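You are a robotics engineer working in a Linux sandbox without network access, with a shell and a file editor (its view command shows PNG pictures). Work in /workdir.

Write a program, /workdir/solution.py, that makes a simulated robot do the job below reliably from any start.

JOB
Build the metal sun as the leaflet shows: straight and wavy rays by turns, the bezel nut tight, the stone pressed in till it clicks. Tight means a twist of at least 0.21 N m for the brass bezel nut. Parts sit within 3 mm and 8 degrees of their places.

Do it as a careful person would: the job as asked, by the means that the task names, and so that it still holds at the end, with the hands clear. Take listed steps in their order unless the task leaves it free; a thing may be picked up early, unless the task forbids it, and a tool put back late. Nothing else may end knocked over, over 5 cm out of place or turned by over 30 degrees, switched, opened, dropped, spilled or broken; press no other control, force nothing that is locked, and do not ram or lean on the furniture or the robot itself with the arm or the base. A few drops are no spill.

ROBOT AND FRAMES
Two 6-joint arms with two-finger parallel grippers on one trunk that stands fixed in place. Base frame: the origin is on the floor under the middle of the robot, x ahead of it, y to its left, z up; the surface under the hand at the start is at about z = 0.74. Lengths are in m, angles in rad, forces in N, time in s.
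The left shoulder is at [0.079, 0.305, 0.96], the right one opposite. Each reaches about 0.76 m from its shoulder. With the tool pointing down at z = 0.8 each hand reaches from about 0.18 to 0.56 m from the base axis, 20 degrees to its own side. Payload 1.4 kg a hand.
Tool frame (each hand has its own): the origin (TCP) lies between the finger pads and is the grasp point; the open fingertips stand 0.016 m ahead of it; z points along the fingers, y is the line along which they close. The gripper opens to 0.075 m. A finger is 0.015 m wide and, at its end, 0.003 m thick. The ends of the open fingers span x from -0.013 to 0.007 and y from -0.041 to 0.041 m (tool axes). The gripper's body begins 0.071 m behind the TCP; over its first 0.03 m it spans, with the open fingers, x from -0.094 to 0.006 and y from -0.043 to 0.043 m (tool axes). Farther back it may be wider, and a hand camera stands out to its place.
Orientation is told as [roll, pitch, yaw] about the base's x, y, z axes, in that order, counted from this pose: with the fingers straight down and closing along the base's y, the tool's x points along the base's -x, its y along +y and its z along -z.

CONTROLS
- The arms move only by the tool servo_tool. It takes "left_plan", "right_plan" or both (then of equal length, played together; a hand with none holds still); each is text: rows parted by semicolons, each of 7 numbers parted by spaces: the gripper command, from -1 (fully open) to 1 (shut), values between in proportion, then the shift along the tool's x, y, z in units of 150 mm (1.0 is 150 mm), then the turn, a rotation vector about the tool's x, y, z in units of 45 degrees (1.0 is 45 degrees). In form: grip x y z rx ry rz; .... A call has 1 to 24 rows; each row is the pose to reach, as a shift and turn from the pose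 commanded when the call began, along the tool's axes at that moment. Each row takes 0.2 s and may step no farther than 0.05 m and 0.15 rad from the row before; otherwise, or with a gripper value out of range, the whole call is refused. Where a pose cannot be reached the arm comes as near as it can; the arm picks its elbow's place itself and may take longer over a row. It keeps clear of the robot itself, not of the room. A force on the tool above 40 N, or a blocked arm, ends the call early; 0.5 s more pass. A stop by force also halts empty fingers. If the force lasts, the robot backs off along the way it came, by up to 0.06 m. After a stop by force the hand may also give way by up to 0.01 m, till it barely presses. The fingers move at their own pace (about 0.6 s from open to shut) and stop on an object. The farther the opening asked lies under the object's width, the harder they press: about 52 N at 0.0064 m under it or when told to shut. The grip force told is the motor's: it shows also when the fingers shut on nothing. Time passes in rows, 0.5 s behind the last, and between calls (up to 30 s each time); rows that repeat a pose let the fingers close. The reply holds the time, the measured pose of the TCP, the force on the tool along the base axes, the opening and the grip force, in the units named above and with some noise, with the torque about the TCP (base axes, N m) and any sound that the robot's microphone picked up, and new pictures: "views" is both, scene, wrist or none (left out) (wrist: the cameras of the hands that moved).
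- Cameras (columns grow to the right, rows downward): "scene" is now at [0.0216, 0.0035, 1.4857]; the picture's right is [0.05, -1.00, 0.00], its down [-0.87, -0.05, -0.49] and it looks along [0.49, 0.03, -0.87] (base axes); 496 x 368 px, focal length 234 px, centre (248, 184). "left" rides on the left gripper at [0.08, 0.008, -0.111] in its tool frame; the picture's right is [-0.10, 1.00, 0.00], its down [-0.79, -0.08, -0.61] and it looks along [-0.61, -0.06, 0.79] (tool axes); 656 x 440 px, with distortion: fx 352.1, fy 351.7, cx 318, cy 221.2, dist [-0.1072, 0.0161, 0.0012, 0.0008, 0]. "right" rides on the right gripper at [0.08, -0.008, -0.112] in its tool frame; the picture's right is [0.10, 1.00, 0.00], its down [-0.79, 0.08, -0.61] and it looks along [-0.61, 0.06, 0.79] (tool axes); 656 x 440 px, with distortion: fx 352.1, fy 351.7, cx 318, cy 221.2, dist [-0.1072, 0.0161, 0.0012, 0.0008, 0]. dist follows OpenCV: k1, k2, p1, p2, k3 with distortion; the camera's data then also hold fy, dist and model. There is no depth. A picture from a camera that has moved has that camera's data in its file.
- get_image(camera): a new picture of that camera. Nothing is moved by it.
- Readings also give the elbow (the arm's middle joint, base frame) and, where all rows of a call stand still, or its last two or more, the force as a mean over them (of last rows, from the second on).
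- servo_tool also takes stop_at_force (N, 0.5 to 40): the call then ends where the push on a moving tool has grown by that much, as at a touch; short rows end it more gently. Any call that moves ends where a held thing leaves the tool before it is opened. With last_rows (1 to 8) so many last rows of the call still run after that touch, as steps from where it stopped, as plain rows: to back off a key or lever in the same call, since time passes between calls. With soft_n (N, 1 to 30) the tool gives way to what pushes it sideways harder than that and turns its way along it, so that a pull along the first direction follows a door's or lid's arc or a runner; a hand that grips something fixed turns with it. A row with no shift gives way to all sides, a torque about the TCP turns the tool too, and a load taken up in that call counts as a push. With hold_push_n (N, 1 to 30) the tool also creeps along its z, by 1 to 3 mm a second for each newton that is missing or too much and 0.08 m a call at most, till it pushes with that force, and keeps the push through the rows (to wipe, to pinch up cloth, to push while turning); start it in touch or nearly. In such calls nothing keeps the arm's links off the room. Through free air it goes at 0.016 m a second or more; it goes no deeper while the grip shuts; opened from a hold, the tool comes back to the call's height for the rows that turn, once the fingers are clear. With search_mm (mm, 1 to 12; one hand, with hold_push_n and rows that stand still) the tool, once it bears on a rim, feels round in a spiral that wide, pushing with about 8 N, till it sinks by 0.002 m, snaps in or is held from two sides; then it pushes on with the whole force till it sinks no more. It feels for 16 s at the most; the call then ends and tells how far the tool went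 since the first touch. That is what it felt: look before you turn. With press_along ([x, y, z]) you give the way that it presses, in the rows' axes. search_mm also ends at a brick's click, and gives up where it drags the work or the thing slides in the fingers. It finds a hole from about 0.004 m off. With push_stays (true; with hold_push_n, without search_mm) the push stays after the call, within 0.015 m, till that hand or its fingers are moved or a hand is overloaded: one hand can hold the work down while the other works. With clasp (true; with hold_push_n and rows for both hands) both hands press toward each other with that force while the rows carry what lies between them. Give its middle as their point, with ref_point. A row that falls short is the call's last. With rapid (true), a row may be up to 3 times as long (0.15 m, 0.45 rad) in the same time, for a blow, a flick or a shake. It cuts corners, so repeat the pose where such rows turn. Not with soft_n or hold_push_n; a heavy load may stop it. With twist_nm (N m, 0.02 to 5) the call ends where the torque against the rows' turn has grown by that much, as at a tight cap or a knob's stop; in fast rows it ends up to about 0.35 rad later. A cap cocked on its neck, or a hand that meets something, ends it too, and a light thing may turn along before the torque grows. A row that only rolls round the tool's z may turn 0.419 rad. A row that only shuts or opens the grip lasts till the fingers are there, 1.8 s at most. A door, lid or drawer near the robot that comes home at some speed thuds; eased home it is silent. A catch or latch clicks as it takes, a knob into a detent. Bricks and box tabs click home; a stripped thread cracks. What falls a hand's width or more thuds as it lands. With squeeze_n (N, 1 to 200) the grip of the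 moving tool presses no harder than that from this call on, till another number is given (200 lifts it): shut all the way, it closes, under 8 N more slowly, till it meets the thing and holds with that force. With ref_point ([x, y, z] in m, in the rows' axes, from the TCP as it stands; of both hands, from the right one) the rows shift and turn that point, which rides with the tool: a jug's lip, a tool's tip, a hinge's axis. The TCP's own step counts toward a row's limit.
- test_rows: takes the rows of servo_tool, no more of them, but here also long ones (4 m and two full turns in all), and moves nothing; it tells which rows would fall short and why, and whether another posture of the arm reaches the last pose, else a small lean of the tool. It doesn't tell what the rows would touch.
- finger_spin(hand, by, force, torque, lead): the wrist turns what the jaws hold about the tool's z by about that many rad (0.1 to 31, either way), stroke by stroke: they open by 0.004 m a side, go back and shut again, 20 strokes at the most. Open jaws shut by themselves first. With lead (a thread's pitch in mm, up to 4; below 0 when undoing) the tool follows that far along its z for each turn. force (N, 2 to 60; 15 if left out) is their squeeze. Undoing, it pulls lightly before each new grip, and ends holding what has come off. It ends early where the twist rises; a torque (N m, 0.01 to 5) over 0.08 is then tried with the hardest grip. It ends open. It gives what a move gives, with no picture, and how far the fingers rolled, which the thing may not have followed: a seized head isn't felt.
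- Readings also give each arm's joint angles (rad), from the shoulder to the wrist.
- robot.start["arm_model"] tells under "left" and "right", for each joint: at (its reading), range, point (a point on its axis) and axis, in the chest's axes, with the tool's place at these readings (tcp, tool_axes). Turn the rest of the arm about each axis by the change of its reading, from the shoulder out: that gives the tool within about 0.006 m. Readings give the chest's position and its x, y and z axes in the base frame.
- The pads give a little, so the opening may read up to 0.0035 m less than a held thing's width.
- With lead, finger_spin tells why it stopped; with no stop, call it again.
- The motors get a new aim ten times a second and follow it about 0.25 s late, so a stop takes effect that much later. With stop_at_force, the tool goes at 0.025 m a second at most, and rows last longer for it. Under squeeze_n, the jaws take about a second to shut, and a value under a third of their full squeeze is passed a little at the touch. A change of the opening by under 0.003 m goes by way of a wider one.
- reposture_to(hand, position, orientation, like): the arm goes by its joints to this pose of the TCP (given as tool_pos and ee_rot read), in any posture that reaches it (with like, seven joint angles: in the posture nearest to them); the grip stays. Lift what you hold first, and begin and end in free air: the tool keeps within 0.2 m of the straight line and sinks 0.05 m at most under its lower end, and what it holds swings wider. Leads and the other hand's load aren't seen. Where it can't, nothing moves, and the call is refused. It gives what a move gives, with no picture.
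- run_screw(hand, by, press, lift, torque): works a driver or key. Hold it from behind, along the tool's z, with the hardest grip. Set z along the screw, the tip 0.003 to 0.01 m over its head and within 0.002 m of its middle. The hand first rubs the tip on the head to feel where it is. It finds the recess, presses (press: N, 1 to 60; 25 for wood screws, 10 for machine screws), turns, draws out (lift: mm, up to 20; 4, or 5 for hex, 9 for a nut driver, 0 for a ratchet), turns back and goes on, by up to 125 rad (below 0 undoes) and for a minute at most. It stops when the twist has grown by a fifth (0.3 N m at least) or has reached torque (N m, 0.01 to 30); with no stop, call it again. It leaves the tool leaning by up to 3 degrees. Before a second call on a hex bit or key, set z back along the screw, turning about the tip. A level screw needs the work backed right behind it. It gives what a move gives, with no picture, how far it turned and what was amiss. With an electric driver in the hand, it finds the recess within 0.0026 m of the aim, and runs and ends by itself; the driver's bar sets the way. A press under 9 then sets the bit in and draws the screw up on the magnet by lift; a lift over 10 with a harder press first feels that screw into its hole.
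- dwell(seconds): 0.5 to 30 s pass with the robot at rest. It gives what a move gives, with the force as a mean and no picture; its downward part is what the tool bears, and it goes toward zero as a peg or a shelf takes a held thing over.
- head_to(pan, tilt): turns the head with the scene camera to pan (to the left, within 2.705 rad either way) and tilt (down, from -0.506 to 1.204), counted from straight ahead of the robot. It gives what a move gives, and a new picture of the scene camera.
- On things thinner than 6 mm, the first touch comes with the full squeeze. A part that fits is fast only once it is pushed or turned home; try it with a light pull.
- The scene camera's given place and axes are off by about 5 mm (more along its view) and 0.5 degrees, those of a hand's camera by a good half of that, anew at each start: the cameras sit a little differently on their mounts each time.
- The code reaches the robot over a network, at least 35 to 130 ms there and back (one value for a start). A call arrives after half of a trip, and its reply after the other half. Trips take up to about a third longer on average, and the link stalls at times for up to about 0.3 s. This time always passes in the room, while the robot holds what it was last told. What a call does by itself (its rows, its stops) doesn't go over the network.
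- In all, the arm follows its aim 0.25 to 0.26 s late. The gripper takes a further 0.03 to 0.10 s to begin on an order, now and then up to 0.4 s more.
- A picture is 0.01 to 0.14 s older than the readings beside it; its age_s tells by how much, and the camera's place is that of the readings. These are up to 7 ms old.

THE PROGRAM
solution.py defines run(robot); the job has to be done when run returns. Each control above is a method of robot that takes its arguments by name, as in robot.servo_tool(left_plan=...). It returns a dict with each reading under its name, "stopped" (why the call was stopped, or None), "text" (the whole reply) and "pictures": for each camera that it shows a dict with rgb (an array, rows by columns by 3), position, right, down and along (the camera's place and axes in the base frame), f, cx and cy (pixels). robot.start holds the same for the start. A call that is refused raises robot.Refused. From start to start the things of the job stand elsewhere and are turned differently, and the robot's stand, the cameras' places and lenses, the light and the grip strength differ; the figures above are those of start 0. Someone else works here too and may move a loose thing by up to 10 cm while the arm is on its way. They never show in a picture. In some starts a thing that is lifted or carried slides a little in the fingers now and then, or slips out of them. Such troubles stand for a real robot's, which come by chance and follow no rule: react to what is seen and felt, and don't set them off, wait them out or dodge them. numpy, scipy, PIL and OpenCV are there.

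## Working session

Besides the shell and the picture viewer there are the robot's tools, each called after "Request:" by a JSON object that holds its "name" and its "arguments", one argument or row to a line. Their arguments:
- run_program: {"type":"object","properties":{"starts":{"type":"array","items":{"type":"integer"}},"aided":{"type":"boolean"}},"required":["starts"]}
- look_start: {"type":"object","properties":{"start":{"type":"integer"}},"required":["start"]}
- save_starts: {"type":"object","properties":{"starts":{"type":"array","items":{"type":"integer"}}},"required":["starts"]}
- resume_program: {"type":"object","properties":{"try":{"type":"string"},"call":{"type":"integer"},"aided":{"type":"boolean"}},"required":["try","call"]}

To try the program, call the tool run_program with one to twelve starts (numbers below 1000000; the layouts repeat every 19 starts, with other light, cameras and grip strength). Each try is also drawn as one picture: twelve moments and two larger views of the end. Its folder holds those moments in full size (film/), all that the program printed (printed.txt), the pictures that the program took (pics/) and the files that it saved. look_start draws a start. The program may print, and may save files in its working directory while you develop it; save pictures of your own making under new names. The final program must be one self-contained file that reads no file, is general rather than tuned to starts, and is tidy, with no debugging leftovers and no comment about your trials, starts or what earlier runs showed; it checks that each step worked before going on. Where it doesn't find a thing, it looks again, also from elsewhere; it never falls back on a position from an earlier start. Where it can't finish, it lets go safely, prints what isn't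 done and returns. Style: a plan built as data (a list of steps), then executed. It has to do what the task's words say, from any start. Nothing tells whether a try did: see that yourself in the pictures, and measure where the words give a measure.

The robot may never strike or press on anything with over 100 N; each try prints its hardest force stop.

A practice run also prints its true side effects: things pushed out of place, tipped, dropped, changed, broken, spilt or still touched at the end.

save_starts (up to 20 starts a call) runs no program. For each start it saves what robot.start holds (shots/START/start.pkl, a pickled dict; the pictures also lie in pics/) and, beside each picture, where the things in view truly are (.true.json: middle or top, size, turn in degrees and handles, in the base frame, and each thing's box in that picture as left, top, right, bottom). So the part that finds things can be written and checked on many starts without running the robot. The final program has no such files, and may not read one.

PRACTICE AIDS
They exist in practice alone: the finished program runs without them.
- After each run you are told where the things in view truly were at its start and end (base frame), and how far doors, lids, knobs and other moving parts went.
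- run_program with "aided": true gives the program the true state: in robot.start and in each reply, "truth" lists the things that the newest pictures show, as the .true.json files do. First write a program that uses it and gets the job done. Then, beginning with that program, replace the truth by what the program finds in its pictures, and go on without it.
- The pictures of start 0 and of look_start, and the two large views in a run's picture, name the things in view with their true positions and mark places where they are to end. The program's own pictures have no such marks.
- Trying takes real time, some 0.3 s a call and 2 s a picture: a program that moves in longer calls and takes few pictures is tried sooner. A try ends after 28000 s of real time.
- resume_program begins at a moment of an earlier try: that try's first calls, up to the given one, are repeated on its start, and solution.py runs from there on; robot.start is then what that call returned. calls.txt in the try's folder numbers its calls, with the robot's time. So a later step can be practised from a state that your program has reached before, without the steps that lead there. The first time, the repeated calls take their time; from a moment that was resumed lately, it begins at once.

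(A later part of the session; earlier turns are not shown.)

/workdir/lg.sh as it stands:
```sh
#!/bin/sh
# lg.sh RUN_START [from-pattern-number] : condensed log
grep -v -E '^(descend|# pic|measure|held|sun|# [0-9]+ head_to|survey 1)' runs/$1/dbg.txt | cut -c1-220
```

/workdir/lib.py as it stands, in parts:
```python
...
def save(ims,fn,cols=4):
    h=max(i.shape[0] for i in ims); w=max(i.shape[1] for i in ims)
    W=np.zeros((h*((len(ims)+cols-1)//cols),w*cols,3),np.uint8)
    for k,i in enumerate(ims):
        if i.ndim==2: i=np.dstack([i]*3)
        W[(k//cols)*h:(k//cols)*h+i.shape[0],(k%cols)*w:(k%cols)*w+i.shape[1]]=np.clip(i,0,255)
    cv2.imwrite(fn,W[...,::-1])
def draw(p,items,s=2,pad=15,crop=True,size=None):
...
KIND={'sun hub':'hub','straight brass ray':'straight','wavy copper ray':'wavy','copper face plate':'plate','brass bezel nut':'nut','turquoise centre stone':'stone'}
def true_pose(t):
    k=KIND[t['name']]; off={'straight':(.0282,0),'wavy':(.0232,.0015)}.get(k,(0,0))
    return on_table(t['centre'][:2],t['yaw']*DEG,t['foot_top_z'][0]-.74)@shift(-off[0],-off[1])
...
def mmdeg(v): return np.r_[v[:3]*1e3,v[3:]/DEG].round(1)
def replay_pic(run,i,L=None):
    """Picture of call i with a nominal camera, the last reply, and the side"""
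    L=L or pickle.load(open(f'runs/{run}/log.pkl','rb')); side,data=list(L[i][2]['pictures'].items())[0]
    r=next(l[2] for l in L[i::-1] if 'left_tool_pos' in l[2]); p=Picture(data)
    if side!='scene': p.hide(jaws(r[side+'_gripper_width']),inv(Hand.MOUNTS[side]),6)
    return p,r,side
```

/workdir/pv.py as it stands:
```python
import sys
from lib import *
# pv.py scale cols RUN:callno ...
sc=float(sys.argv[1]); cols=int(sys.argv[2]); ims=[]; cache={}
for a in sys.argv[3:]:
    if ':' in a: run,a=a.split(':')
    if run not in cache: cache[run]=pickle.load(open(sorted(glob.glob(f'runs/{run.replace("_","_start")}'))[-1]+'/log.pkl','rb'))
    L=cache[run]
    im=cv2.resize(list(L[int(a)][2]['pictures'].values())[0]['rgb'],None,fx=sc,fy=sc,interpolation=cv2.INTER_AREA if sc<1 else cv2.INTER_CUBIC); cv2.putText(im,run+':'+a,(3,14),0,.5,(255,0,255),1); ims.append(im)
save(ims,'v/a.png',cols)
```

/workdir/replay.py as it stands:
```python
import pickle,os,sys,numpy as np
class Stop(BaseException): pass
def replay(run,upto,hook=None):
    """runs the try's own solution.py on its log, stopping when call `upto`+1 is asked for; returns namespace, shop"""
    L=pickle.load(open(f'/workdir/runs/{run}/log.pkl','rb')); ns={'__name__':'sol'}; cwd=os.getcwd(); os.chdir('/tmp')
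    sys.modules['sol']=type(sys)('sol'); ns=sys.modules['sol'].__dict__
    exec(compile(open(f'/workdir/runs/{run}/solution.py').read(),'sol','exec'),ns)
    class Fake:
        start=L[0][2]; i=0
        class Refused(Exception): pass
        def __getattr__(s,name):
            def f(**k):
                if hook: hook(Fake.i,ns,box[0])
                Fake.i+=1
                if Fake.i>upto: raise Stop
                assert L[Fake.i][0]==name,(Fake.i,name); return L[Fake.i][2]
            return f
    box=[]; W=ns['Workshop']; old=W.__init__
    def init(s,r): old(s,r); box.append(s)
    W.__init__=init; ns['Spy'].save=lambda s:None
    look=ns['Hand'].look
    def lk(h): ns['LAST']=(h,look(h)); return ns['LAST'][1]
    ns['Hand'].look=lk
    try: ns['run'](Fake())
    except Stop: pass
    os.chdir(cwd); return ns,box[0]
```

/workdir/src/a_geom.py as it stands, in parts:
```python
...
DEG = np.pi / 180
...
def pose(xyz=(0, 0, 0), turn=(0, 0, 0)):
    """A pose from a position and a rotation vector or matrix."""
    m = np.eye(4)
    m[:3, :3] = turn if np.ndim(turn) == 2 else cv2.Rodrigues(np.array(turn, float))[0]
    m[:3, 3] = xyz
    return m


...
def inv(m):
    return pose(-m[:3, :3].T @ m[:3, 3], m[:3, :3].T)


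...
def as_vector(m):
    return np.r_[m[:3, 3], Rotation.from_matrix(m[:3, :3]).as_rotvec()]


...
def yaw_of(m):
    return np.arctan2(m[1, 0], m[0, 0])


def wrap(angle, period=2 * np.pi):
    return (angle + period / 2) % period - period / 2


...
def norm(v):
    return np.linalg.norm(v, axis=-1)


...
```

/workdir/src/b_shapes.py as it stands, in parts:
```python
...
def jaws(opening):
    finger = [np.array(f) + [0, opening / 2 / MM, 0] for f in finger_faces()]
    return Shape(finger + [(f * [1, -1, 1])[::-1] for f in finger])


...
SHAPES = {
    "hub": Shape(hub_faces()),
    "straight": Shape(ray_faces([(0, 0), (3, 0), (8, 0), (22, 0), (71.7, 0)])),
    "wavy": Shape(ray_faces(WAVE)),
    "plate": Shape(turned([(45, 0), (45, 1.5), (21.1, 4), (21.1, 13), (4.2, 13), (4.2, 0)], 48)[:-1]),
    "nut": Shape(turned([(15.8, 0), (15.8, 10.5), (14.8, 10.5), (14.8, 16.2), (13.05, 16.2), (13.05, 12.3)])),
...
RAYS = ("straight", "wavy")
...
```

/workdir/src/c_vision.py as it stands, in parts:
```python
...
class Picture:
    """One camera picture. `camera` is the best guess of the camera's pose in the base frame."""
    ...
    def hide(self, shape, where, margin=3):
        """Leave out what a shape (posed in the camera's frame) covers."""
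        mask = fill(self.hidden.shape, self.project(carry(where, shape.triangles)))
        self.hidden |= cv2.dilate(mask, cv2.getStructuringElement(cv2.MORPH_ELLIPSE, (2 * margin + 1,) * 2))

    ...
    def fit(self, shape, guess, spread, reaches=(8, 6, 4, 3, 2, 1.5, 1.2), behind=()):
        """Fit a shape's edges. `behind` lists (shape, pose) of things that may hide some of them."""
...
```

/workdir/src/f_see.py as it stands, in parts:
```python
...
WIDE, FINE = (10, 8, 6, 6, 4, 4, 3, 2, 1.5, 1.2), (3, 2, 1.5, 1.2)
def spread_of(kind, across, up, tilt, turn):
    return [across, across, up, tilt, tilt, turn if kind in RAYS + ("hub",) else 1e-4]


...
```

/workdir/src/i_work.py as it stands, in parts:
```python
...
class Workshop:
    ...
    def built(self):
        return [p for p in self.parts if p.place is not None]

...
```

View /workdir/v/a.png

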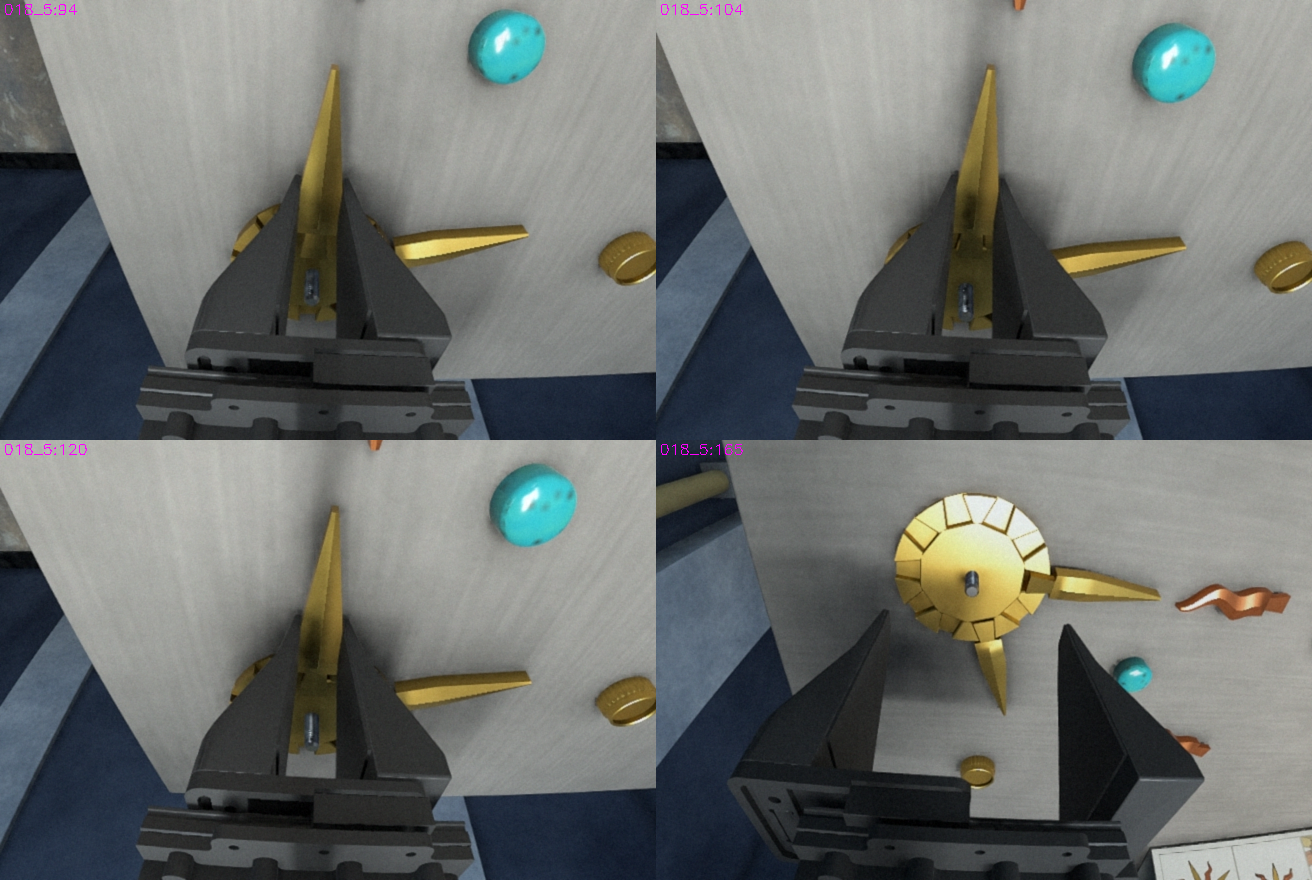

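```bash
cd /workdir && sh lg.sh 018_start6 | grep -v -E '^sits' | cut -c1-140 | head -120; cat runs/018_start6/printed.txt | head -20
```

```text
===== set the hub where it can be worked on 0
site left [0.473 0.12 ]
take l hub 0  0.0068
===== put a straight ray into pocket 1 50
take l straight 0  0.0174
MISS [-4.1  9.6 10.1  0.3  1.4 -0.7]
MISS [-0.1  0.1  3.1 -0.3 -0.8 -0.1]
SUNK 0 0 3.1 2.3 [0.9, -0.3, 0.8]
===== put a straight ray into pocket 3 70
take l straight 0  0.0174
MISS [-1.5  1.8 16.6 -0.6  0.3 -0.7]
MISS [ 1.1 -0.6  9.7  0.   0.1  0.2]
MISS [ 1.  -0.1  9.4  0.3 -0.2  0.2]
SUNK 0 0 9.4 9.3 [-0.4, 0.5, 4.1]
===== put a straight ray into pocket 5 93
take l straight 0 B 0.017
MISS [ 2.4  4.8 15.6  0.  -1.3 -0.9]
MISS [ 1.3  0.5  7.8  0.4 -0.4 -0.2]
MISS [ 0.1 -0.2  9.2 -0.1  0.1 -0.2]
SUNK 0 0 9.2 9.3 [0.1, 0.7, 5.0]
===== put a straight ray into pocket 7 116
TROUBLE the sun isn't where it was
===== put a straight ray into pocket 7 124
take r straight 12 B 0.0174
TROUBLE a pose is out of the right arm's reach
===== put a straight ray into pocket 7 133
take r straight 12 B 0.017
TROUBLE the sun isn't where it was
===== put a straight ray into pocket 7 155
take l straight 0 B 0.0174
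MISS [ 5.4 -2.  13.5 -0.4  1.   1. ]
MISS [-2.5 -0.5  9.7 -0.4 -0.1  0.2]
MISS [ 0.2  0.   9.1 -0.1 -0.1  0.3]
SUNK 0 0 9.1 8.7 [-0.9, 1.5, 3.1]
===== put a straight ray into pocket 9 185
take r straight 24  0.017
take l straight 12  0.0174
MISS [-0.9 -0.6 16.1 -0.5  0.7  1.2]
MISS [ 0.1  1.7  8.9 -0.3  0.3  0.1]
MISS [0.1 0.3 9.5 0.3 0.3 0. ]
SUNK 0 0 9.5 10.3 [1.0, 0.0, 4.1]
===== put a wavy ray into pocket 2 222
survey 9 [ -8.2 -13.7] []
take l wavy 0  0.0195
MISS [ 0.8  1.7 17.8  0.  -0.1 -1.3]
MISS [-0.3  0.6  8.  -0.1 -0.1 -0.2]
SUNK 0 0 8.0 9.0 [-0.6, 0.7, 3.6]
===== put a wavy ray into pocket 4 240
survey 8 [ -7.8 -18.2] []
take l wavy 0 B 0.0195
MISS [-1.8  2.1 16.3  0.8 -0.9  3.1]
MISS [ 0.8 -1.5  7.9  0.2 -0.9  0.5]
MISS [ 0.1 -0.7  9.4  0.2 -0.  -0.1]
SUNK 0 0 9.4 10.6 [0.2, 0.6, 4.6]
===== put a wavy ray into pocket 6 263
survey 7 [ -5.8 -19.5] []
take l wavy 0  0.0195
MISS [ 4.6  3.1 17.3 -0.8 -0.  -5.9]
MISS [ 1.3 -0.4  8.2  0.5 -0.2  0.1]
MISS [ 0.2  0.2  9.6  0.1 -0.3  0. ]
SUNK 0 0 9.6 10.4 [-1.2, 1.0, 4.9]
===== put a wavy ray into pocket 8 287
survey 6 [ -7.1 -20.3] []
TROUBLE the wavy ray isn't where it should be
===== put a wavy ray into pocket 8 291
survey 6 [ -6.3 -19.5] []
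rake r wavy [589. -46. 754.] [527. -75. 754.] 19.999999999999993
TROUBLE a pose is out of the right arm's reach
===== put a wavy ray into pocket 8 297
Trouble (put a straight ray into pocket 7): the sun isn't where it was.
Trouble (put a straight ray into pocket 7): a pose is out of the right arm's reach.
Trouble (put a straight ray into pocket 7): the sun isn't where it was.
Trouble (put a wavy ray into pocket 8): the wavy ray isn't where it should be.
Trouble (put a wavy ray into pocket 8): a pose is out of the right arm's reach.
Traceback (most recent call last):
  File "solution.py", line 1656, in run
    try: _run(robot)
         ~~~~^^^^^^^
  File "solution.py", line 1598, in run
    left = build(shop)
  File "solution.py", line 1587, in build
    shop.recover()
    ~~~~~~~~~~~~^^
  File "solution.py", line 1296, in recover
    self.let_go(hand)
```

```bash
cd /workdir && grep -v descend runs/018_start11/dbg.txt | cut -c1-140 | head -90
```

```text
===== set the hub where it can be worked on 0
# 3 head_to None {}
# pic 5
measure r nut [ 290.9 -364.5  740.4    0.     0.     0. ] 0.84 0
# pic 7
measure r wavy [ 450.1 -321.   739.8   -0.1   -0.  -178.4] 0.98 0
# pic 9
measure r straight [ 548.6 -327.   740.    -0.     0.    92.9] 1.0 0
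# pic 11
measure r straight [ 247.1 -285.9  740.1    0.     0.1   12.8] 0.76 0
# pic 13
measure r stone [ 411.2 -270.   736.9    0.     0.     0. ] 0.96 0
# pic 15
measure r wavy [ 469.8 -198.7  740.2   -0.    -0.    72.9] 0.95 0
# pic 17
measure r wavy [ 287.6 -165.8  740.3    0.     0.    41. ] 0.81 0
# pic 19
measure r hub [439.2 -35.7 740.2   0.    0.1  -1.2] 0.98 0
# pic 22
measure l straight [257.   17.  740.6   0.1   0.   -3.4] 0.81 0
# pic 24
measure l straight [317.1  72.4 739.2   0.1   0.1  84.3] 0.96 0
# pic 26
measure l straight [376.2  98.5 740.    0.    0.   -4.8] 0.97 0
# pic 28
measure l wavy [541.2 210.  739.2   0.1   0.1  86.3] 0.99 1
# pic 30
measure l wavy [425.5 214.  739.3   0.    0.   83.2] 0.92 0
# pic 32
measure l plate [350.  393.8 739.5   0.3   0.4  -0. ] 0.98 0
survey 14 [5.6 4.4] []
site right [ 0.337 -0.14 ]
# pic 35
measure r wavy [ 289.8 -164.7  740.3   -0.     0.    41.4] 0.89 0
take r wavy 0  0.0195
# pic 44
measure r wavy [ 385.4 -419.   740.5   -0.     0.1   -1.9] 0.96 0
# pic 46
measure r hub [442.3 -32.2 739.6   0.1  -0.   -1.9] 0.94 4
take r hub 0  0.007
# pic 56
measure r hub [ 333.2 -143.2  739.7   -0.     0.1   11.4] 0.93 0
# pic 58
measure r hub [ 331.5 -143.8  740.3    0.2    0.1   12.3] 0.96 2
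# pic 60
measure r hub [ 332.6 -145.   739.7    0.1    0.    11.9] 0.96 3
# pic 62
measure r hub [ 331.2 -144.7  739.9    0.1   -0.    12.2] 0.98 1
===== put a straight ray into pocket 1 62
# 64 head_to None {}
survey 14 [8.2 0. ] []
# pic 66
measure r straight [ 251.1 -285.1  739.8    0.     0.    12.7] 0.96 0
take r straight 0  0.0175
# pic 75
measure r straight [ 268.7 -300.4  740.2    0.     0.   -20.3] 0.98 0
# pic 77
measure r straight [260.1  11.3 740.9   0.    0.   -5.6] 0.96 1
take r straight 0  0.0175
# pic 82
held straight [-0.  -0.2 -0.2  0.6  0.5  0. ] 0.98 393
sun [ 0.3 -1.5 -0.6  0.2  0.1  0.6] 0.94 1426
MISS [ 0.6  0.2 16.5 -0.1 -0.2 -0.1]
# pic 84
held straight [ 0.   0.  -0.   0.3 -0.1 -0. ] 0.95 392
sun [ 0.2  0.6  0.2 -0.1 -0.1  0.2] 0.93 1509
MISS [-0.2 -0.4  9.1  0.5  0.1 -0.1]
SUNK 0 0 9.1 9.4 [-1.0, -1.5, 4.4]
# pic 89
sun [-0.3  0.4  0.4 -0.1 -0.  -0.2] 0.98 1638
sits straight [ 0.1 -0.3 -0.1  0.   0.5 -0. ] 0.94
===== put a straight ray into pocket 3 89
# 91 head_to None {}
survey 13 [7.7 1.1] []
# pic 93
measure r straight [ 270.7 -301.   740.4   -0.     0.   -19.3] 0.95 1
take r straight 0  0.0175
# pic 99
held straight [-0.3 -0.2 -0.1  0.   0.7 -0. ] 0.87 283
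sun [0.6 0.6 0.1 0.  0.1 0.2] 0.92 1795
MISS [-2.1 -3.  17.1 -0.6  0.4 -0.1]
# pic 101
held straight [-0.  -0.   0.2 -0.6  0.1 -0.1] 0.85 270
sun [ 0.3 -0.1 -0.  -0.1 -0.1 -0.2] 0.9 1875
MISS [-0.4  0.   8.7 -0.4 -0.2 -0.1]
SUNK 0 0 8.7 8.0 [-0.9, -0.2, 3.1]
# pic 106
sun [-1.5 -1.6  0.3  0.1  0.2 -0.2] 0.96 1752
sits straight [ 0.8  0.2  0.1  0.2  0.  -0. ] 0.89
sits straight [ 0.1 -0.3 -0.1  0.1  0.5 -0.1] 0.92
```

```bash
cd /workdir && grep -v -E '^(descend|sits|held|MISS|sun|SUNK|# pic|measure)' runs/018_start11/dbg.txt | cut -c1-140 | sed -n '/pocket 2 /,$p' | head -50;  sed -n '/pocket 7 116/,/pocket 7 155/p;/pocket 8 287/,$p' runs/018_start6/dbg.txt | cut -c1-140
```

```text
===== put a wavy ray into pocket 2 205
# 207 head_to None {}
survey 8 [6.7 3.8] ['stone']
TROUBLE not found: stone
===== put a wavy ray into pocket 2 224
# 226 head_to None {}
survey 8 [6.8 3.9] ['stone']
TROUBLE not found: stone
===== put a wavy ray into pocket 2 245
# 247 head_to None {}
survey 8 [6.4 4.4] ['stone']
TROUBLE not found: stone
===== put a wavy ray into pocket 2 264
# 266 head_to None {}
survey 8 [6.6 4.1] ['stone']
TROUBLE not found: stone
===== put a wavy ray into pocket 2 283
# 285 head_to None {}
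survey 8 [6.7 4.1] ['stone']
TROUBLE not found: stone
===== put a wavy ray into pocket 2 304
# 306 head_to None {}
survey 8 [6.7 4.4] ['stone']
TROUBLE not found: stone
===== put a wavy ray into pocket 2 323
# 325 head_to None {}
survey 8 [6.9 4. ] ['stone']
TROUBLE not found: stone
===== put a wavy ray into pocket 2 342
# 344 head_to None {}
survey 8 [6.8 4. ] ['stone']
TROUBLE not found: stone
===== put a straight ray into pocket 7 116
# 118 head_to None {}
survey 11 [-8.5 -5.4] []
# pic 120
measure l straight [ 407.8 -141.9  738.3   -0.1   -0.1   93.3] 0.78 4
# pic 124
sun [ 1.5 -6.4 -0.2 -0.1 -0.2  0.1] 0.23 257
TROUBLE the sun isn't where it was
===== put a straight ray into pocket 7 124
# 126 head_to None {}
# pic 128
measure r wavy [572.3 -45.4 740.2   0.   -0.1 -76.3] 0.98 0
survey 11 [ -2.2 -16.8] []
# pic 130
measure r straight [ 406.7 -138.8  740.    -0.     0.    92.2] 0.99 3
descend [-0.6 -0.6  0.3  0.1  0.1 -0.1] [ 0.  1. -1.  0.  1. -0.]
take r straight 12 B 0.0174
TROUBLE a pose is out of the right arm's reach
===== put a straight ray into pocket 7 133
# pic 140
measure r straight [ 389.9 -123.6  740.4   -0.1   -0.  -120.6] 0.79 0
# 143 head_to None {}
# pic 145
measure l wavy [535.  328.3 745.2  -0.   -0.1  76.2] 0.96 8
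survey 11 [ -5.8 -15.4] []
# pic 149
measure r straight [ 389.6 -122.8  739.7   -0.    -0.  -120.6] 0.77 0
descend [-0.6 -1.3  0.9 -0.   0.2 -0. ] [ 1.  1. -0. -1.  0.  1.]
descend [ 0.8  0.2  0.7  0.1 -0.2 -0. ] [ 1.  1. -0. -1.  1.  1.]
take r straight 12 B 0.017
# pic 155
held straight [ 0.1  0.2  0.5  0.6 -0.4 -0.8] 0.82 306
sun [ 2.8 -7.7 -3.3  0.3 -0.1 -0.5] 0.42 329
TROUBLE the sun isn't where it was
===== put a straight ray into pocket 7 155
===== put a wavy ray into pocket 8 287
# 289 head_to None {}
survey 6 [ -7.1 -20.3] []
# pic 291
TROUBLE the wavy ray isn't where it should be
===== put a wavy ray into pocket 8 291
# 293 head_to None {}
# pic 295
measure r wavy [565.6 -40.1 738.7   0.   -0.1 -77.5] 0.96 0
survey 6 [ -6.3 -19.5] []
# pic 297
measure r wavy [566.5 -41.3 739.1   0.   -0.1 -77.6] 0.95 2
rake r wavy [589. -46. 754.] [527. -75. 754.] 19.999999999999993
TROUBLE a pose is out of the right arm's reach
===== put a wavy ray into pocket 8 297
```

```bash
cd /workdir && cat > tb.py <<'E'
import sys,re
from lib import *
run=sys.argv[1]
L=pickle.load(open(f'runs/{run}/log.pkl','rb')); pic=None
for line in open(f'runs/{run}/dbg.txt'):
    if line.startswith('# pic'): pic=int(line.split()[2])
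    if line.startswith('measure'):
        w=line.replace('[',' ').replace(']',' ').split(); v=np.array(w[3:9],float)
        T=[true_pose(t) for t in L[pic][2]['truth'] if KIND.get(t['name'])==w[2]]
        if not T: continue
        t=min(T,key=lambda t:norm(t[:2,3]*1e3-v[:2]))
        print(pic,w[1],w[2],(t[:2,3]*1e3).round(),(v[:3]-t[:3,3]*1e3).round(1),round(wrap(v[5]*DEG-yaw_of(t),np.pi/5 if w[2]=='hub' else 2*np.pi)/DEG,1) if w[2] in RAYS+('hub',) else '',w[9:])
E
python tb.py 018_start6; python pv.py 1 2 018_11:207 018_6:124 155 291
```

```text
5 r stone [ 431. -377.] [ 4.8  0.6 -0.4]  ['0.81', '0']
7 r nut [ 429. -264.] [-4.5  2.9  1. ]  ['0.94', '0']
9 r straight [ 580. -188.] [-3.   5.   0.6] 3.7 ['0.91', '0']
11 r wavy [ 447. -144.] [-1.1  5.6  1.6] 3.0 ['0.9', '1']
13 r straight [ 404. -132.] [-2.2  5.4  1.2] 2.9 ['0.99', '0']
15 r wavy [328. -80.] [-3.1  5.7  0.2] 2.8 ['0.93', '0']
17 r wavy [567. -39.] [-1.6  5.3  0. ] 2.7 ['0.98', '0']
21 l straight [299.  41.] [-13.1  -6.4   0.2] 1.2 ['0.99', '1']
23 l hub [448.  51.] [-8.7  6.1 -0.1] 0.6 ['0.99', '2']
25 l straight [315. 127.] [-7.3  4.5  0.4] 0.7 ['0.95', '0']
27 l straight [557. 235.] [-8.7 10.3 -0.3] 0.5 ['1.0', '0']
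29 l wavy [403. 279.] [-10.5   9.3   0.4] 0.4 ['1.0', '0']
31 l wavy [544. 318.] [-11.2  10.2  -0.5] 0.3 ['0.99', '0']
33 l plate [442. 435.] [-12.3  10.    0.1]  ['0.93', '0']
35 l hub [448.  51.] [-9.   3.8 -0.4] 1.8 ['0.95', '2']
44 l hub [483. 114.] [-11.9   7.    0.4] 1.8 ['0.94', '0']
46 l hub [483. 114.] [-9.2  8.7  0.1] 1.6 ['0.99', '6']
48 l hub [483. 114.] [-9.8  7.7 -0.3] 0.8 ['0.99', '16']
50 l hub [483. 114.] [-8.9  9.7 -0.6] 1.3 ['0.99', '1']
54 l straight [315. 127.] [-5.2  3.   0.8] 2.2 ['0.92', '8']
74 l straight [299.  41.] [-5.6  3.2  0.8] 2.8 ['0.88', '1']
97 l straight [557. 235.] [-9.5  7.9  0.3] 2.9 ['0.87', '5']
120 l straight [ 404. -132.] [ 3.8 -9.7 -1.7] 3.3 ['0.78', '4']
128 r wavy [567. -39.] [ 4.8 -6.   0.2] 3.7 ['0.98', '0']
130 r straight [ 404. -132.] [ 2.7 -6.6  0. ] 2.2 ['0.99', '3']
140 r straight [ 387. -119.] [ 3.  -4.5  0.4] 1.4 ['0.79', '0']
145 l wavy [544. 318.] [-9.4 10.1  5.2] 1.2 ['0.96', '8']
149 r straight [ 387. -119.] [ 2.7 -3.7 -0.3] 1.4 ['0.77', '0']
161 r straight [378. -17.] [ 4.3 -6.8  1.1] 0.9 ['0.86', '1']
167 l straight [378. -17.] [-4.2 10.7 -1. ] 1.5 ['0.95', '37']
169 l straight [378. -17.] [-2.2 11.3  0. ] 1.1 ['0.97', '4']
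189 r straight [ 580. -188.] [  4.4 -16.1  -0.9] -0.9 ['0.91', '7']
192 r straight [ 580. -188.] [  2.3 -15.4  -0.4] -1.6 ['0.95', '6']
200 r straight [403. -65.] [-0.4  3.9  0.8] 0.2 ['1.0', '0']
203 l straight [403. -65.] [-5.9  8.5  0.2] 0.6 ['1.0', '26']
226 l wavy [403. 279.] [-7.8  7.6 -0.1] -0.1 ['0.96', '3']
244 l wavy [328. -80.] [-4.3  7.6  1. ] 1.5 ['0.95', '3']
267 l wavy [544. 318.] [-8.5  7.7 -1.2] 2.4 ['0.95', '36']
295 r wavy [567. -39.] [-1.9 -0.7 -1.3] 2.5 ['0.96', '0']
297 r wavy [567. -39.] [-1.  -1.9 -0.9] 2.4 ['0.95', '2']
```

View /workdir/v/a.png

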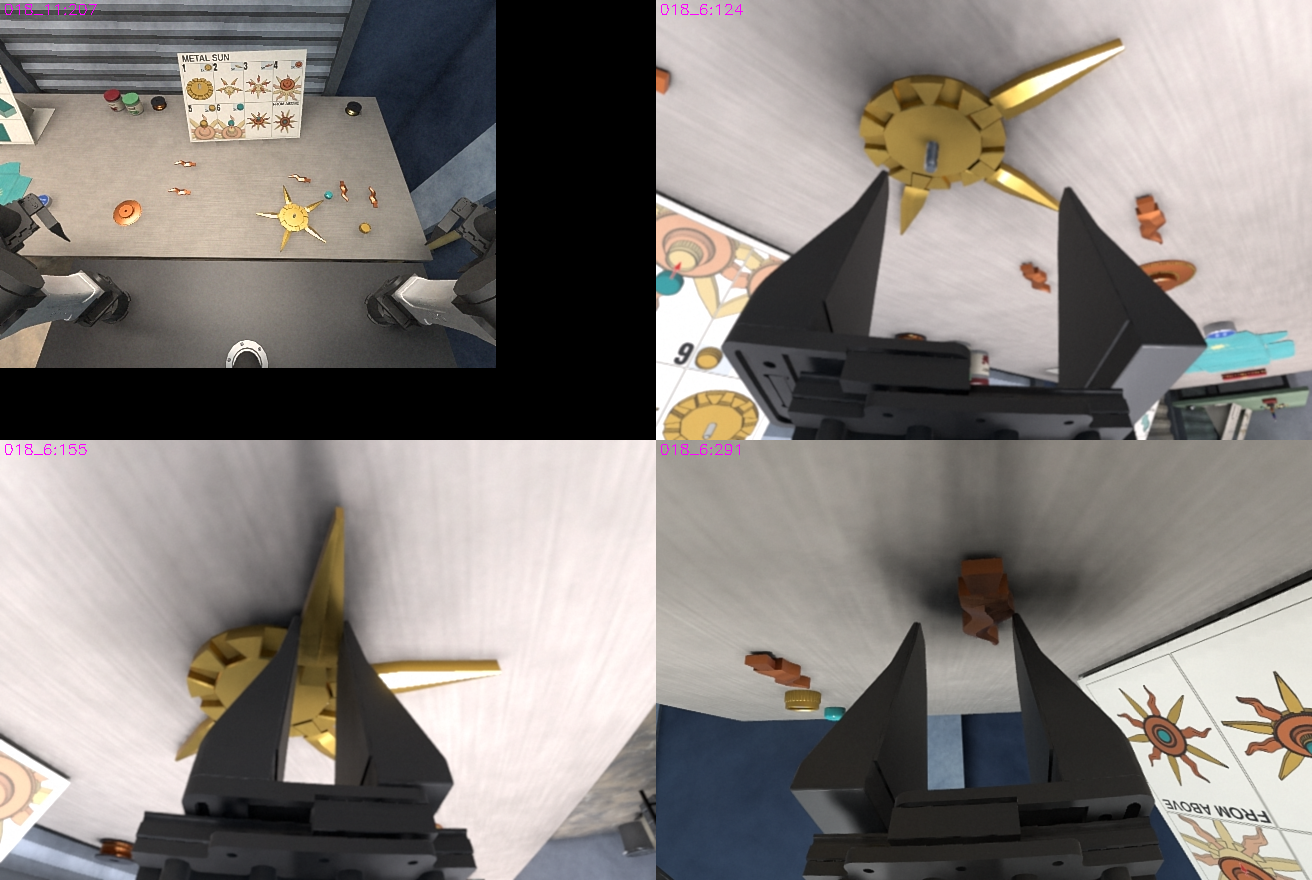

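```bash
cd /workdir && cat > tc.py <<'E'
# collect all held measurements from replays
import sys,pickle,numpy as np
import replay as R
out=[]
run=sys.argv[1]
def hook(i,ns,shop):
    if 'hooked' not in ns:
        ns['hooked']=1; old=ns['measure_held']; L=pickle.load(open(f'/workdir/runs/{run}/log.pkl','rb'))
        def mh(hand,picture):
            e=dict(run=run,call=hook.i+1,kind=hand.part.kind,before=hand.held.copy(),mount=hand.mount.copy(),tool=hand.tool,width=hand.width,side=hand.side,hub=shop.hub.pose.copy(),built=[(p.kind,p.place.copy()) for p in shop.built()],first=hand.held is not getattr(hand,'_last',None))
            out.append(e); old(hand,picture); e['after']=hand.held.copy(); hand._last=hand.held
        ns['measure_held']=mh
    hook.i=i
try: R.replay(run,10000,hook)
except Exception as e: print(run,'ended',repr(e)[:100])
pickle.dump(out,open(f'/workdir/v/held_{run}.pkl','wb')); print(run,len(out))
E
time (for s in 5 6 2 1; do echo 018_start$s; done | xargs -P2 -n1 python tc.py 2>&1 | grep -v Trouble); grep -h '^held' runs/018_*/dbg.txt | awk '{k=$2; s=$(NF-1); b=int(s*10); h[k" "b]++} END{for(x in h) print x,h[x]}' | sort
```

```text
018_start6 ended IndexError('list index out of range')
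018_start6 23
Not done: put a straight ray into pocket 3; put a wavy ray into pocket 8; put a wavy ray into pocket 10; put the face plate on; start the bezel nut on the stud; screw the bezel nut tight; set the stone on the bezel; press the stone in till it clicks; look the finished sun over.
018_start5 37
The sun is built: the nut is tightened with 0.34 N m, and the stone has clicked.
018_start2 61
The sun is built: the nut is tightened with 0.35 N m, and the stone has clicked.
018_start1 45
nut 5 1
nut 6 10
nut 7 12
nut 8 4
plate 7 5
plate 8 22
stone 10 3
stone 7 4
stone 8 8
stone 9 19
straight 5 1
straight 6 40
straight 7 22
straight 8 38
straight 9 105
wavy 8 41
wavy 9 99
real	5m1.687s
user	9m20.426s
sys	0m31.532s
```

```bash
cd /workdir && cat > td.py <<'E'
from lib import *
ims=[]
for run in '018_start5','018_start2','018_start6':
    H=pickle.load(open(f'v/held_{run}.pkl','rb')); L=pickle.load(open(f'runs/{run}/log.pkl','rb'))
    for e in H:
        if e['kind'] not in RAYS: continue
        if e['first']: anchor=e['before']
        p=Picture(L[e['call']][2]['pictures'][e['side']]); p.hide(jaws(e['width']),inv(e['mount'])); sh=SHAPES[e['kind']]
        A=p.fit(sh,inv(e['mount'])@anchor,spread_of(e['kind'],0.002,0.0004,0.004,0.1),WIDE)
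        B=p.fit(sh,inv(e['mount'])@anchor,spread_of(e['kind'],0.004,0.003,0.06,0.15),WIDE)
        back=anchor[0,0]>0
        print(run[-2:],e['call'],e['kind'][:2],'F' if e['first'] else ' ','B' if back else ' ',mmdeg(as_vector(inv(anchor)@e['mount']@A.pose)),round(A.share,2),int(A.score),mmdeg(as_vector(inv(anchor)@e['mount']@B.pose)),round(B.share,2),int(B.score)) if e['first'] or run[-1]=='5' and e['call']<170 else 0
        if run[-1]=='5' and e['call'] in(94,120): ims+=[draw(p,[(sh,A.pose)],size=700),draw(p,[(sh,inv(e['mount'])@e['after'])],size=700)]
save(ims,'v/a.png',4)
E
python td.py
```

```text
t5 70 st F   [-1.3 -0.5 -0.3  0.   0.1  0.3] 0.96 300 [-0.6 -0.4 -1.2  0.8  0.3  0.5] 0.98 330
t5 76 st     [-1.3 -0.5 -0.3  0.   0.1  0.3] 0.98 321 [-0.8 -0.4 -1.1  0.6  0.3  0.4] 0.99 345
t5 78 st     [-1.3 -0.5 -0.3 -0.   0.1  0.3] 0.96 307 [-0.5 -0.4 -1.3  0.4  0.2  0.4] 0.97 330
t5 94 st F B [ 0.3  0.3  0.   0.  -0.  -0.2] 0.91 350 [ 0.6  0.6  0.3  1.7 -0.5 -0.2] 0.78 357
t5 100 st   B [ 0.2  0.2  0.   0.   0.  -0.2] 0.82 342 [ 0.4  0.4  0.5  0.7 -0.1 -0.2] 0.79 345
t5 104 st   B [ 0.2  0.3  0.   0.   0.  -0.3] 0.86 367 [ 0.3  0.4  0.2  0.3 -0.1 -0.3] 0.83 369
t5 108 st   B [ 0.1  0.2 -0.1  0.  -0.  -0.2] 0.82 343 [ 0.3  0.5 -0.1  1.5 -0.9 -0.2] 0.7 356
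t5 110 st   B [-0.3  0.2 -0.1 -0.  -0.  -0.2] 0.73 301 [-0.3  0.1 -1.  -0.3 -0.9 -0.2] 0.76 311
t5 114 st   B [-0.2  0.3 -0.1 -0.  -0.  -0.3] 0.78 310 [-0.1  0.1 -0.8 -0.6 -1.1 -0.2] 0.78 321
t5 120 st   B [-0.1  0.3 -0.1  0.  -0.  -0.4] 0.76 323 [ 0.4  0.4 -0.4  0.4 -2.1 -0.2] 0.77 340
t5 126 st   B [-0.2  0.3 -0.1  0.  -0.  -0.4] 0.76 327 [ 0.3  0.3 -0.4  0.3 -1.9 -0.2] 0.74 344
t5 132 st   B [-0.1  0.3 -0.1  0.  -0.  -0.4] 0.75 325 [ 0.3  0.4 -0.4  0.5 -1.9 -0.3] 0.74 342
t5 136 st   B [-0.2  0.3  0.   0.  -0.  -0.3] 0.78 315 [-0.1  0.2  0.5 -0.5 -0.3 -0.2] 0.76 318
t5 142 st   B [-0.4  0.4 -0.   0.  -0.  -0.5] 0.71 319 [ 0.1  0.3 -0.8  0.1 -2.3 -0.4] 0.74 337
t5 148 st   B [-0.5  0.4  0.   0.  -0.  -0.6] 0.71 308 [-0.1  0.3 -1.1  0.3 -1.8 -0.4] 0.7 323
t5 152 st   B [-1.2  0.5 -0.   0.  -0.  -0.7] 0.71 291 [-0.9  0.2 -2.5  0.  -2.5 -0.5] 0.75 304
t5 154 st   B [-0.6  0.2 -0.   0.  -0.  -0.4] 0.78 292 [-0.2  0.5 -1.7  1.8 -1.8 -0.3] 0.69 307
t5 160 st   B [-1.2  0.2 -0.  -0.  -0.  -0.4] 0.77 322 [-1.2 -0.1 -2.9 -0.4 -1.9 -0.3] 0.88 348
t5 178 st F B [ 1.1  0.3  0.2  0.   0.  -0.3] 0.85 302 [ 1.3  0.4  1.   0.7  0.4 -0.3] 0.8 329
t5 216 st F   [-0.6 -0.2 -0.1  0.   0.1  0. ] 0.93 306 [-0.7 -0.2 -0.   0.2  0.6  0. ] 0.93 313
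t5 254 st F   [ 0.  -0.3 -0.   0.   0.  -0.3] 0.92 364 [-0.1 -0.2  0.   0.7  0.2 -0.3] 0.92 366
t5 283 wa F   [-0.2 -0.4  0.1  0.  -0.  -0.3] 0.95 373 [-0.4 -0.4  0.4  0.1  0.1 -0.3] 0.95 375
t5 306 wa F   [ 0.5  0.2  0.1  0.  -0.  -1.7] 0.85 348 [ 0.1  0.2  0.8  0.3  0.4 -1.7] 0.85 354
t5 331 wa F B [ 2.  -2.3 -0.2  0.   0.1  6.5] 0.78 242 [ 0.6 -2.8 -0.9 -0.4  0.7  7. ] 0.83 271
t2 77 st F   [-0.2  0.2 -0.1 -0.   0.1 -0.2] 0.9 310 [-0.5  0.1  0.4 -0.8  0.7 -0.3] 0.9 323
t2 102 st F B [-0.3 -0.   0.1 -0.   0.  -0.1] 0.79 349 [ 0.2 -0.3  0.8 -1.  -0.9 -0.2] 0.72 357
t2 136 st F B [ 0.7 -0.2  0.  -0.  -0.  -0.3] 0.71 314 [ 1.  -0.3  0.4 -0.8 -0.3 -0.3] 0.65 318
t2 212 st F B [-0.4 -0.2  0.  -0.  -0.   0. ] 0.71 311 [ 0.1 -0.4  0.6 -1.3 -0.9 -0.1] 0.66 319
t2 234 st F   [-0.4  0.2 -0.1 -0.   0.1 -0.1] 0.91 292 [-0.6  0.2  0.  -0.8  0.7 -0.1] 0.9 308
t2 270 st F   [ 0.2  0.1 -0.  -0.   0.  -0.2] 0.97 335 [-0.   0.   0.3 -0.6  0.4 -0.2] 0.97 340
t2 302 wa F   [-0.   0.2  0.   0.   0.1 -1.2] 0.89 351 [-0.6  0.3  1.   0.1  0.9 -1.3] 0.9 369
t2 323 wa F B [-0.3 -1.5  0.   0.  -0.   3.5] 0.89 416 [-0.1 -1.5  0.2  0.5 -0.2  3.5] 0.9 418
t2 343 wa F B [-0.2 -1.1  0.3 -0.   0.   2.2] 0.79 198 [ 0.7 -1.3  1.  -1.2 -0.1  2.2] 0.81 223
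t2 380 wa F   [-1.1  1.1 -0.3 -0.   0.2 -3.7] 0.96 395 [-1.1  1.  -0.4 -0.2  0.5 -3.8] 0.97 410
t2 414 wa F   [-0.1  1.3 -0.1 -0.   0.1 -4.3] 0.94 351 [-0.3  1.4  0.2 -0.1  0.4 -4.4] 0.95 355
t6 59 st F   [ 0.9  0.1 -0.  -0.   0.  -0.4] 0.91 353 [ 0.7  0.   0.3 -1.   0.3 -0.4] 0.92 360
t6 80 st F   [ 0.6  0.  -0.1 -0.   0.1  0.2] 0.97 372 [ 0.4 -0.1  0.2 -0.9  0.5  0.2] 0.96 382
t6 103 st F B [-0.  -0.   0.1 -0.   0.  -0.1] 0.85 407 [ 0.3 -0.1  0.5 -0.1 -0.6 -0.2] 0.83 410
t6 155 st F B [-0.4  0.1  0.1  0.   0.  -0.9] 0.83 297 [ 0.1  0.2  0.5  0.6 -0.4 -0.8] 0.82 306
t6 174 st F B [ 0.9 -0.2  0.   0.   0.   0.4] 0.77 426 [ 1.  -0.2  0.6  0.   0.4  0.4] 0.76 431
t6 208 st F   [-0.3 -0.  -0.1 -0.   0.1  0.6] 0.96 372 [-0.4 -0.  -0.1 -0.3  0.3  0.6] 0.96 377
t6 233 wa F   [-0.4  0.3  0.1 -0.  -0.  -1.1] 0.94 428 [-0.5  0.3  0.3 -0.3  0.1 -1.1] 0.93 429
t6 250 wa F B [ 0.5 -1.6 -0.   0.  -0.1  4. ] 0.92 424 [ 1.  -1.5  0.1  0.7 -1.   3.8] 0.94 444
t6 273 wa F   [ 0.2  1.1 -0.1 -0.   0.1 -3.6] 0.92 376 [ 0.1  1.1  0.1 -0.6  0.3 -3.7] 0.91 380
```

View /workdir/v/a.png

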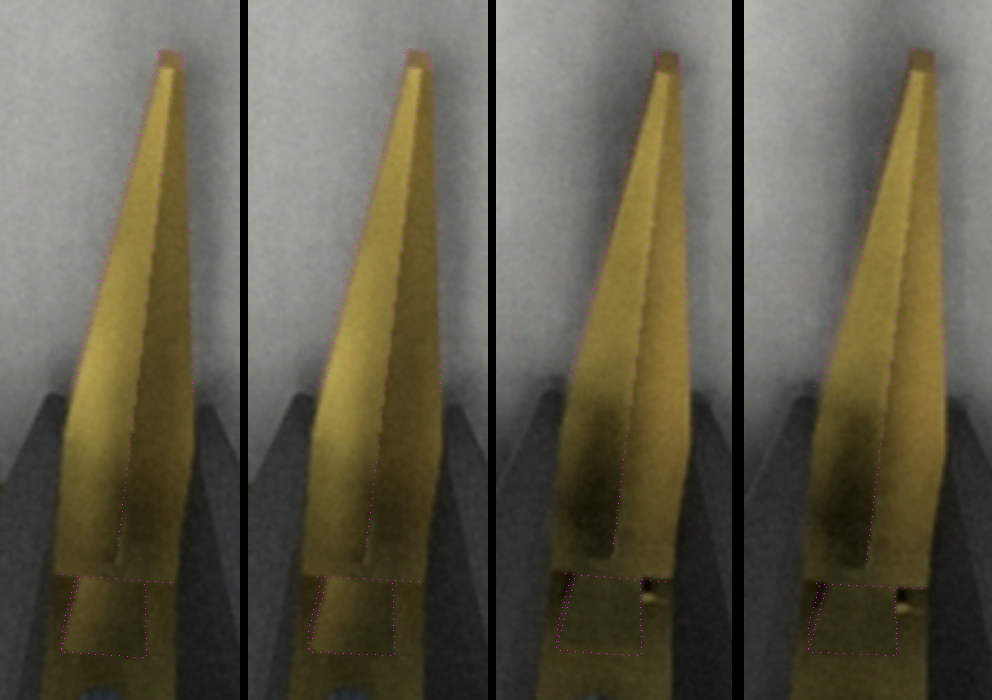

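```bash
cd /workdir && python - <<'E'
import glob,numpy as np,pickle,collections
for f in sorted(glob.glob('runs/018_*/dbg.txt')):
    take='';n=0
    for l in open(f):
        if l.startswith('take'): take=l.strip(); n+=1
        if l.startswith('# pic'): pic=l.split()[2]
        if l.startswith('held'):
            w=l.replace('[',' ').replace(']',' ').split(); v=np.array(w[2:8],float)
            if abs(v[0])>2.2 or abs(v[2])>2 or abs(v[4])>2.2 or abs(v[3])>2.5: print(f[9:-8],pic,take,l.strip())
        if l.startswith('#') and ('left' in l or 'slid' in l or 'slip' in l or 'blocked' in l or 'force' in l): print(f[9:-8],take,l.strip()[:170])
    print(f[9:-8],'takes',n)
E
```

```text
start1 132 take r straight 12  0.0175 held straight [-0.2  0.1 -0.3  0.4  2.6 -0.4] 0.98 324
start1 188 take r straight 0 B 0.0173 held straight [ 2.2  1.7  1.   6.7 -2.6  0.9] 0.62 271
start1 take r straight 0 B 0.0173 # 189 servo_tool stopped in row 1 (right hand): the held thing left the tool; the commanded pose is now the measured one {}
start1 254 take r straight 0  0.0175 held straight [-1.  -0.1 -1.6  0.4  5.3 -0.2] 0.88 301
start1 387 take r wavy 0 B 0.0195 held wavy [ 2.6  1.2  0.7 -0.3 -0.4 -3.4] 0.87 430
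start1 519 take r nut 0  0.031 held nut [ 1.2 -1.3 -2.9 -0.6 -0.2 -0. ] 0.64 216
start1 takes 26
start10 takes 22
start11 takes 8
start12 416 take l nut 0  0.0303 held nut [-0.7 -0.5 -2.7 -0.   0.4  0. ] 0.79 271
start12 take l nut 0  0.0303 # 538 servo_tool stopped in row 12 (left hand): the torque grew by the amount asked; the commanded pose is now the measured one {}
start12 586 take l stone 0  0.0246 held stone [-2.2 -0.7  2.2 -0.1  0.5  0. ] 1.0 145
start12 takes 20
start15 take l hub 0  0.007 # 57 servo_tool stopped in row 10 (left hand): the held thing left the tool; the commanded pose is now the measured one {}
start15 takes 2
start16 take l wavy 0  0.0195 # 233 servo_tool stopped in row 7 (left hand): the held thing left the tool; the commanded pose is now the measured one {}
start16 324 take l wavy 0  0.0192 held wavy [-3.4 -1.1 -0.3 -0.2  0.3  2.8] 0.98 461
start16 389 take l nut 0  0.0309 held nut [ 2.   1.4 -3.2  0.1 -0.3  0. ] 0.79 282
start16 take l nut 0  0.0309 # 520 servo_tool stopped in row 11 (left hand): the torque grew by the amount asked; the commanded pose is now the measured one {}
start16 567 take l stone 0  0.0244 held stone [-1.  -0.6  2.4 -0.4  0.4 -0. ] 0.96 138
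start16 takes 21
start2 take l nut 0  0.0303 # 604 servo_tool stopped in row 12 (left hand): the torque grew by the amount asked; the commanded pose is now the measured one {}
start2 takes 22
start4 180 take r straight 0 B 0.0173 held straight [ 0.3 -0.1 -4.1  1.8 -2.4  0.2] 0.64 306
start4 185 take r straight 0 B 0.0173 held straight [ 0.1 -0.8 -6.8  1.1 -4.6  0.6] 0.69 282
start4 187 take r straight 0 B 0.0173 held straight [-1.5 -0.6 -3.5  0.3  0.5 -0.1] 0.64 304
start4 515 take r nut 0  0.0307 held nut [-0.1 -1.  -2.3 -1.   0.2 -0. ] 0.65 210
start4 takes 20
start5 110 take r straight 0 B 0.0173 held straight [ 1.1  0.1  0.5 -0.4 -2.7  0.2] 0.61 307
start5 136 take r straight 0 B 0.0173 held straight [-0.5 -0.2 -3.7  0.6 -1.5  0.1] 0.67 334
start5 152 take r straight 0 B 0.0173 held straight [-4.  -1.  -3.5 -2.4  3.  -0.1] 0.68 306
start5 takes 11
start6 takes 12
start7 322 take r wavy 0 B 0.0195 held wavy [ 3.5  0.5  0.9 -0.  -0.4 -1. ] 0.86 409
start7 476 take r nut 0  0.0308 held nut [-0.1  0.3 -2.7  0.4  0.3  0. ] 0.64 216
start7 takes 24
start9 449 take r nut 0  0.0304 held nut [ 1.3 -1.2 -2.1 -0.6 -0.6 -0. ] 0.61 185
start9 takes 28
```

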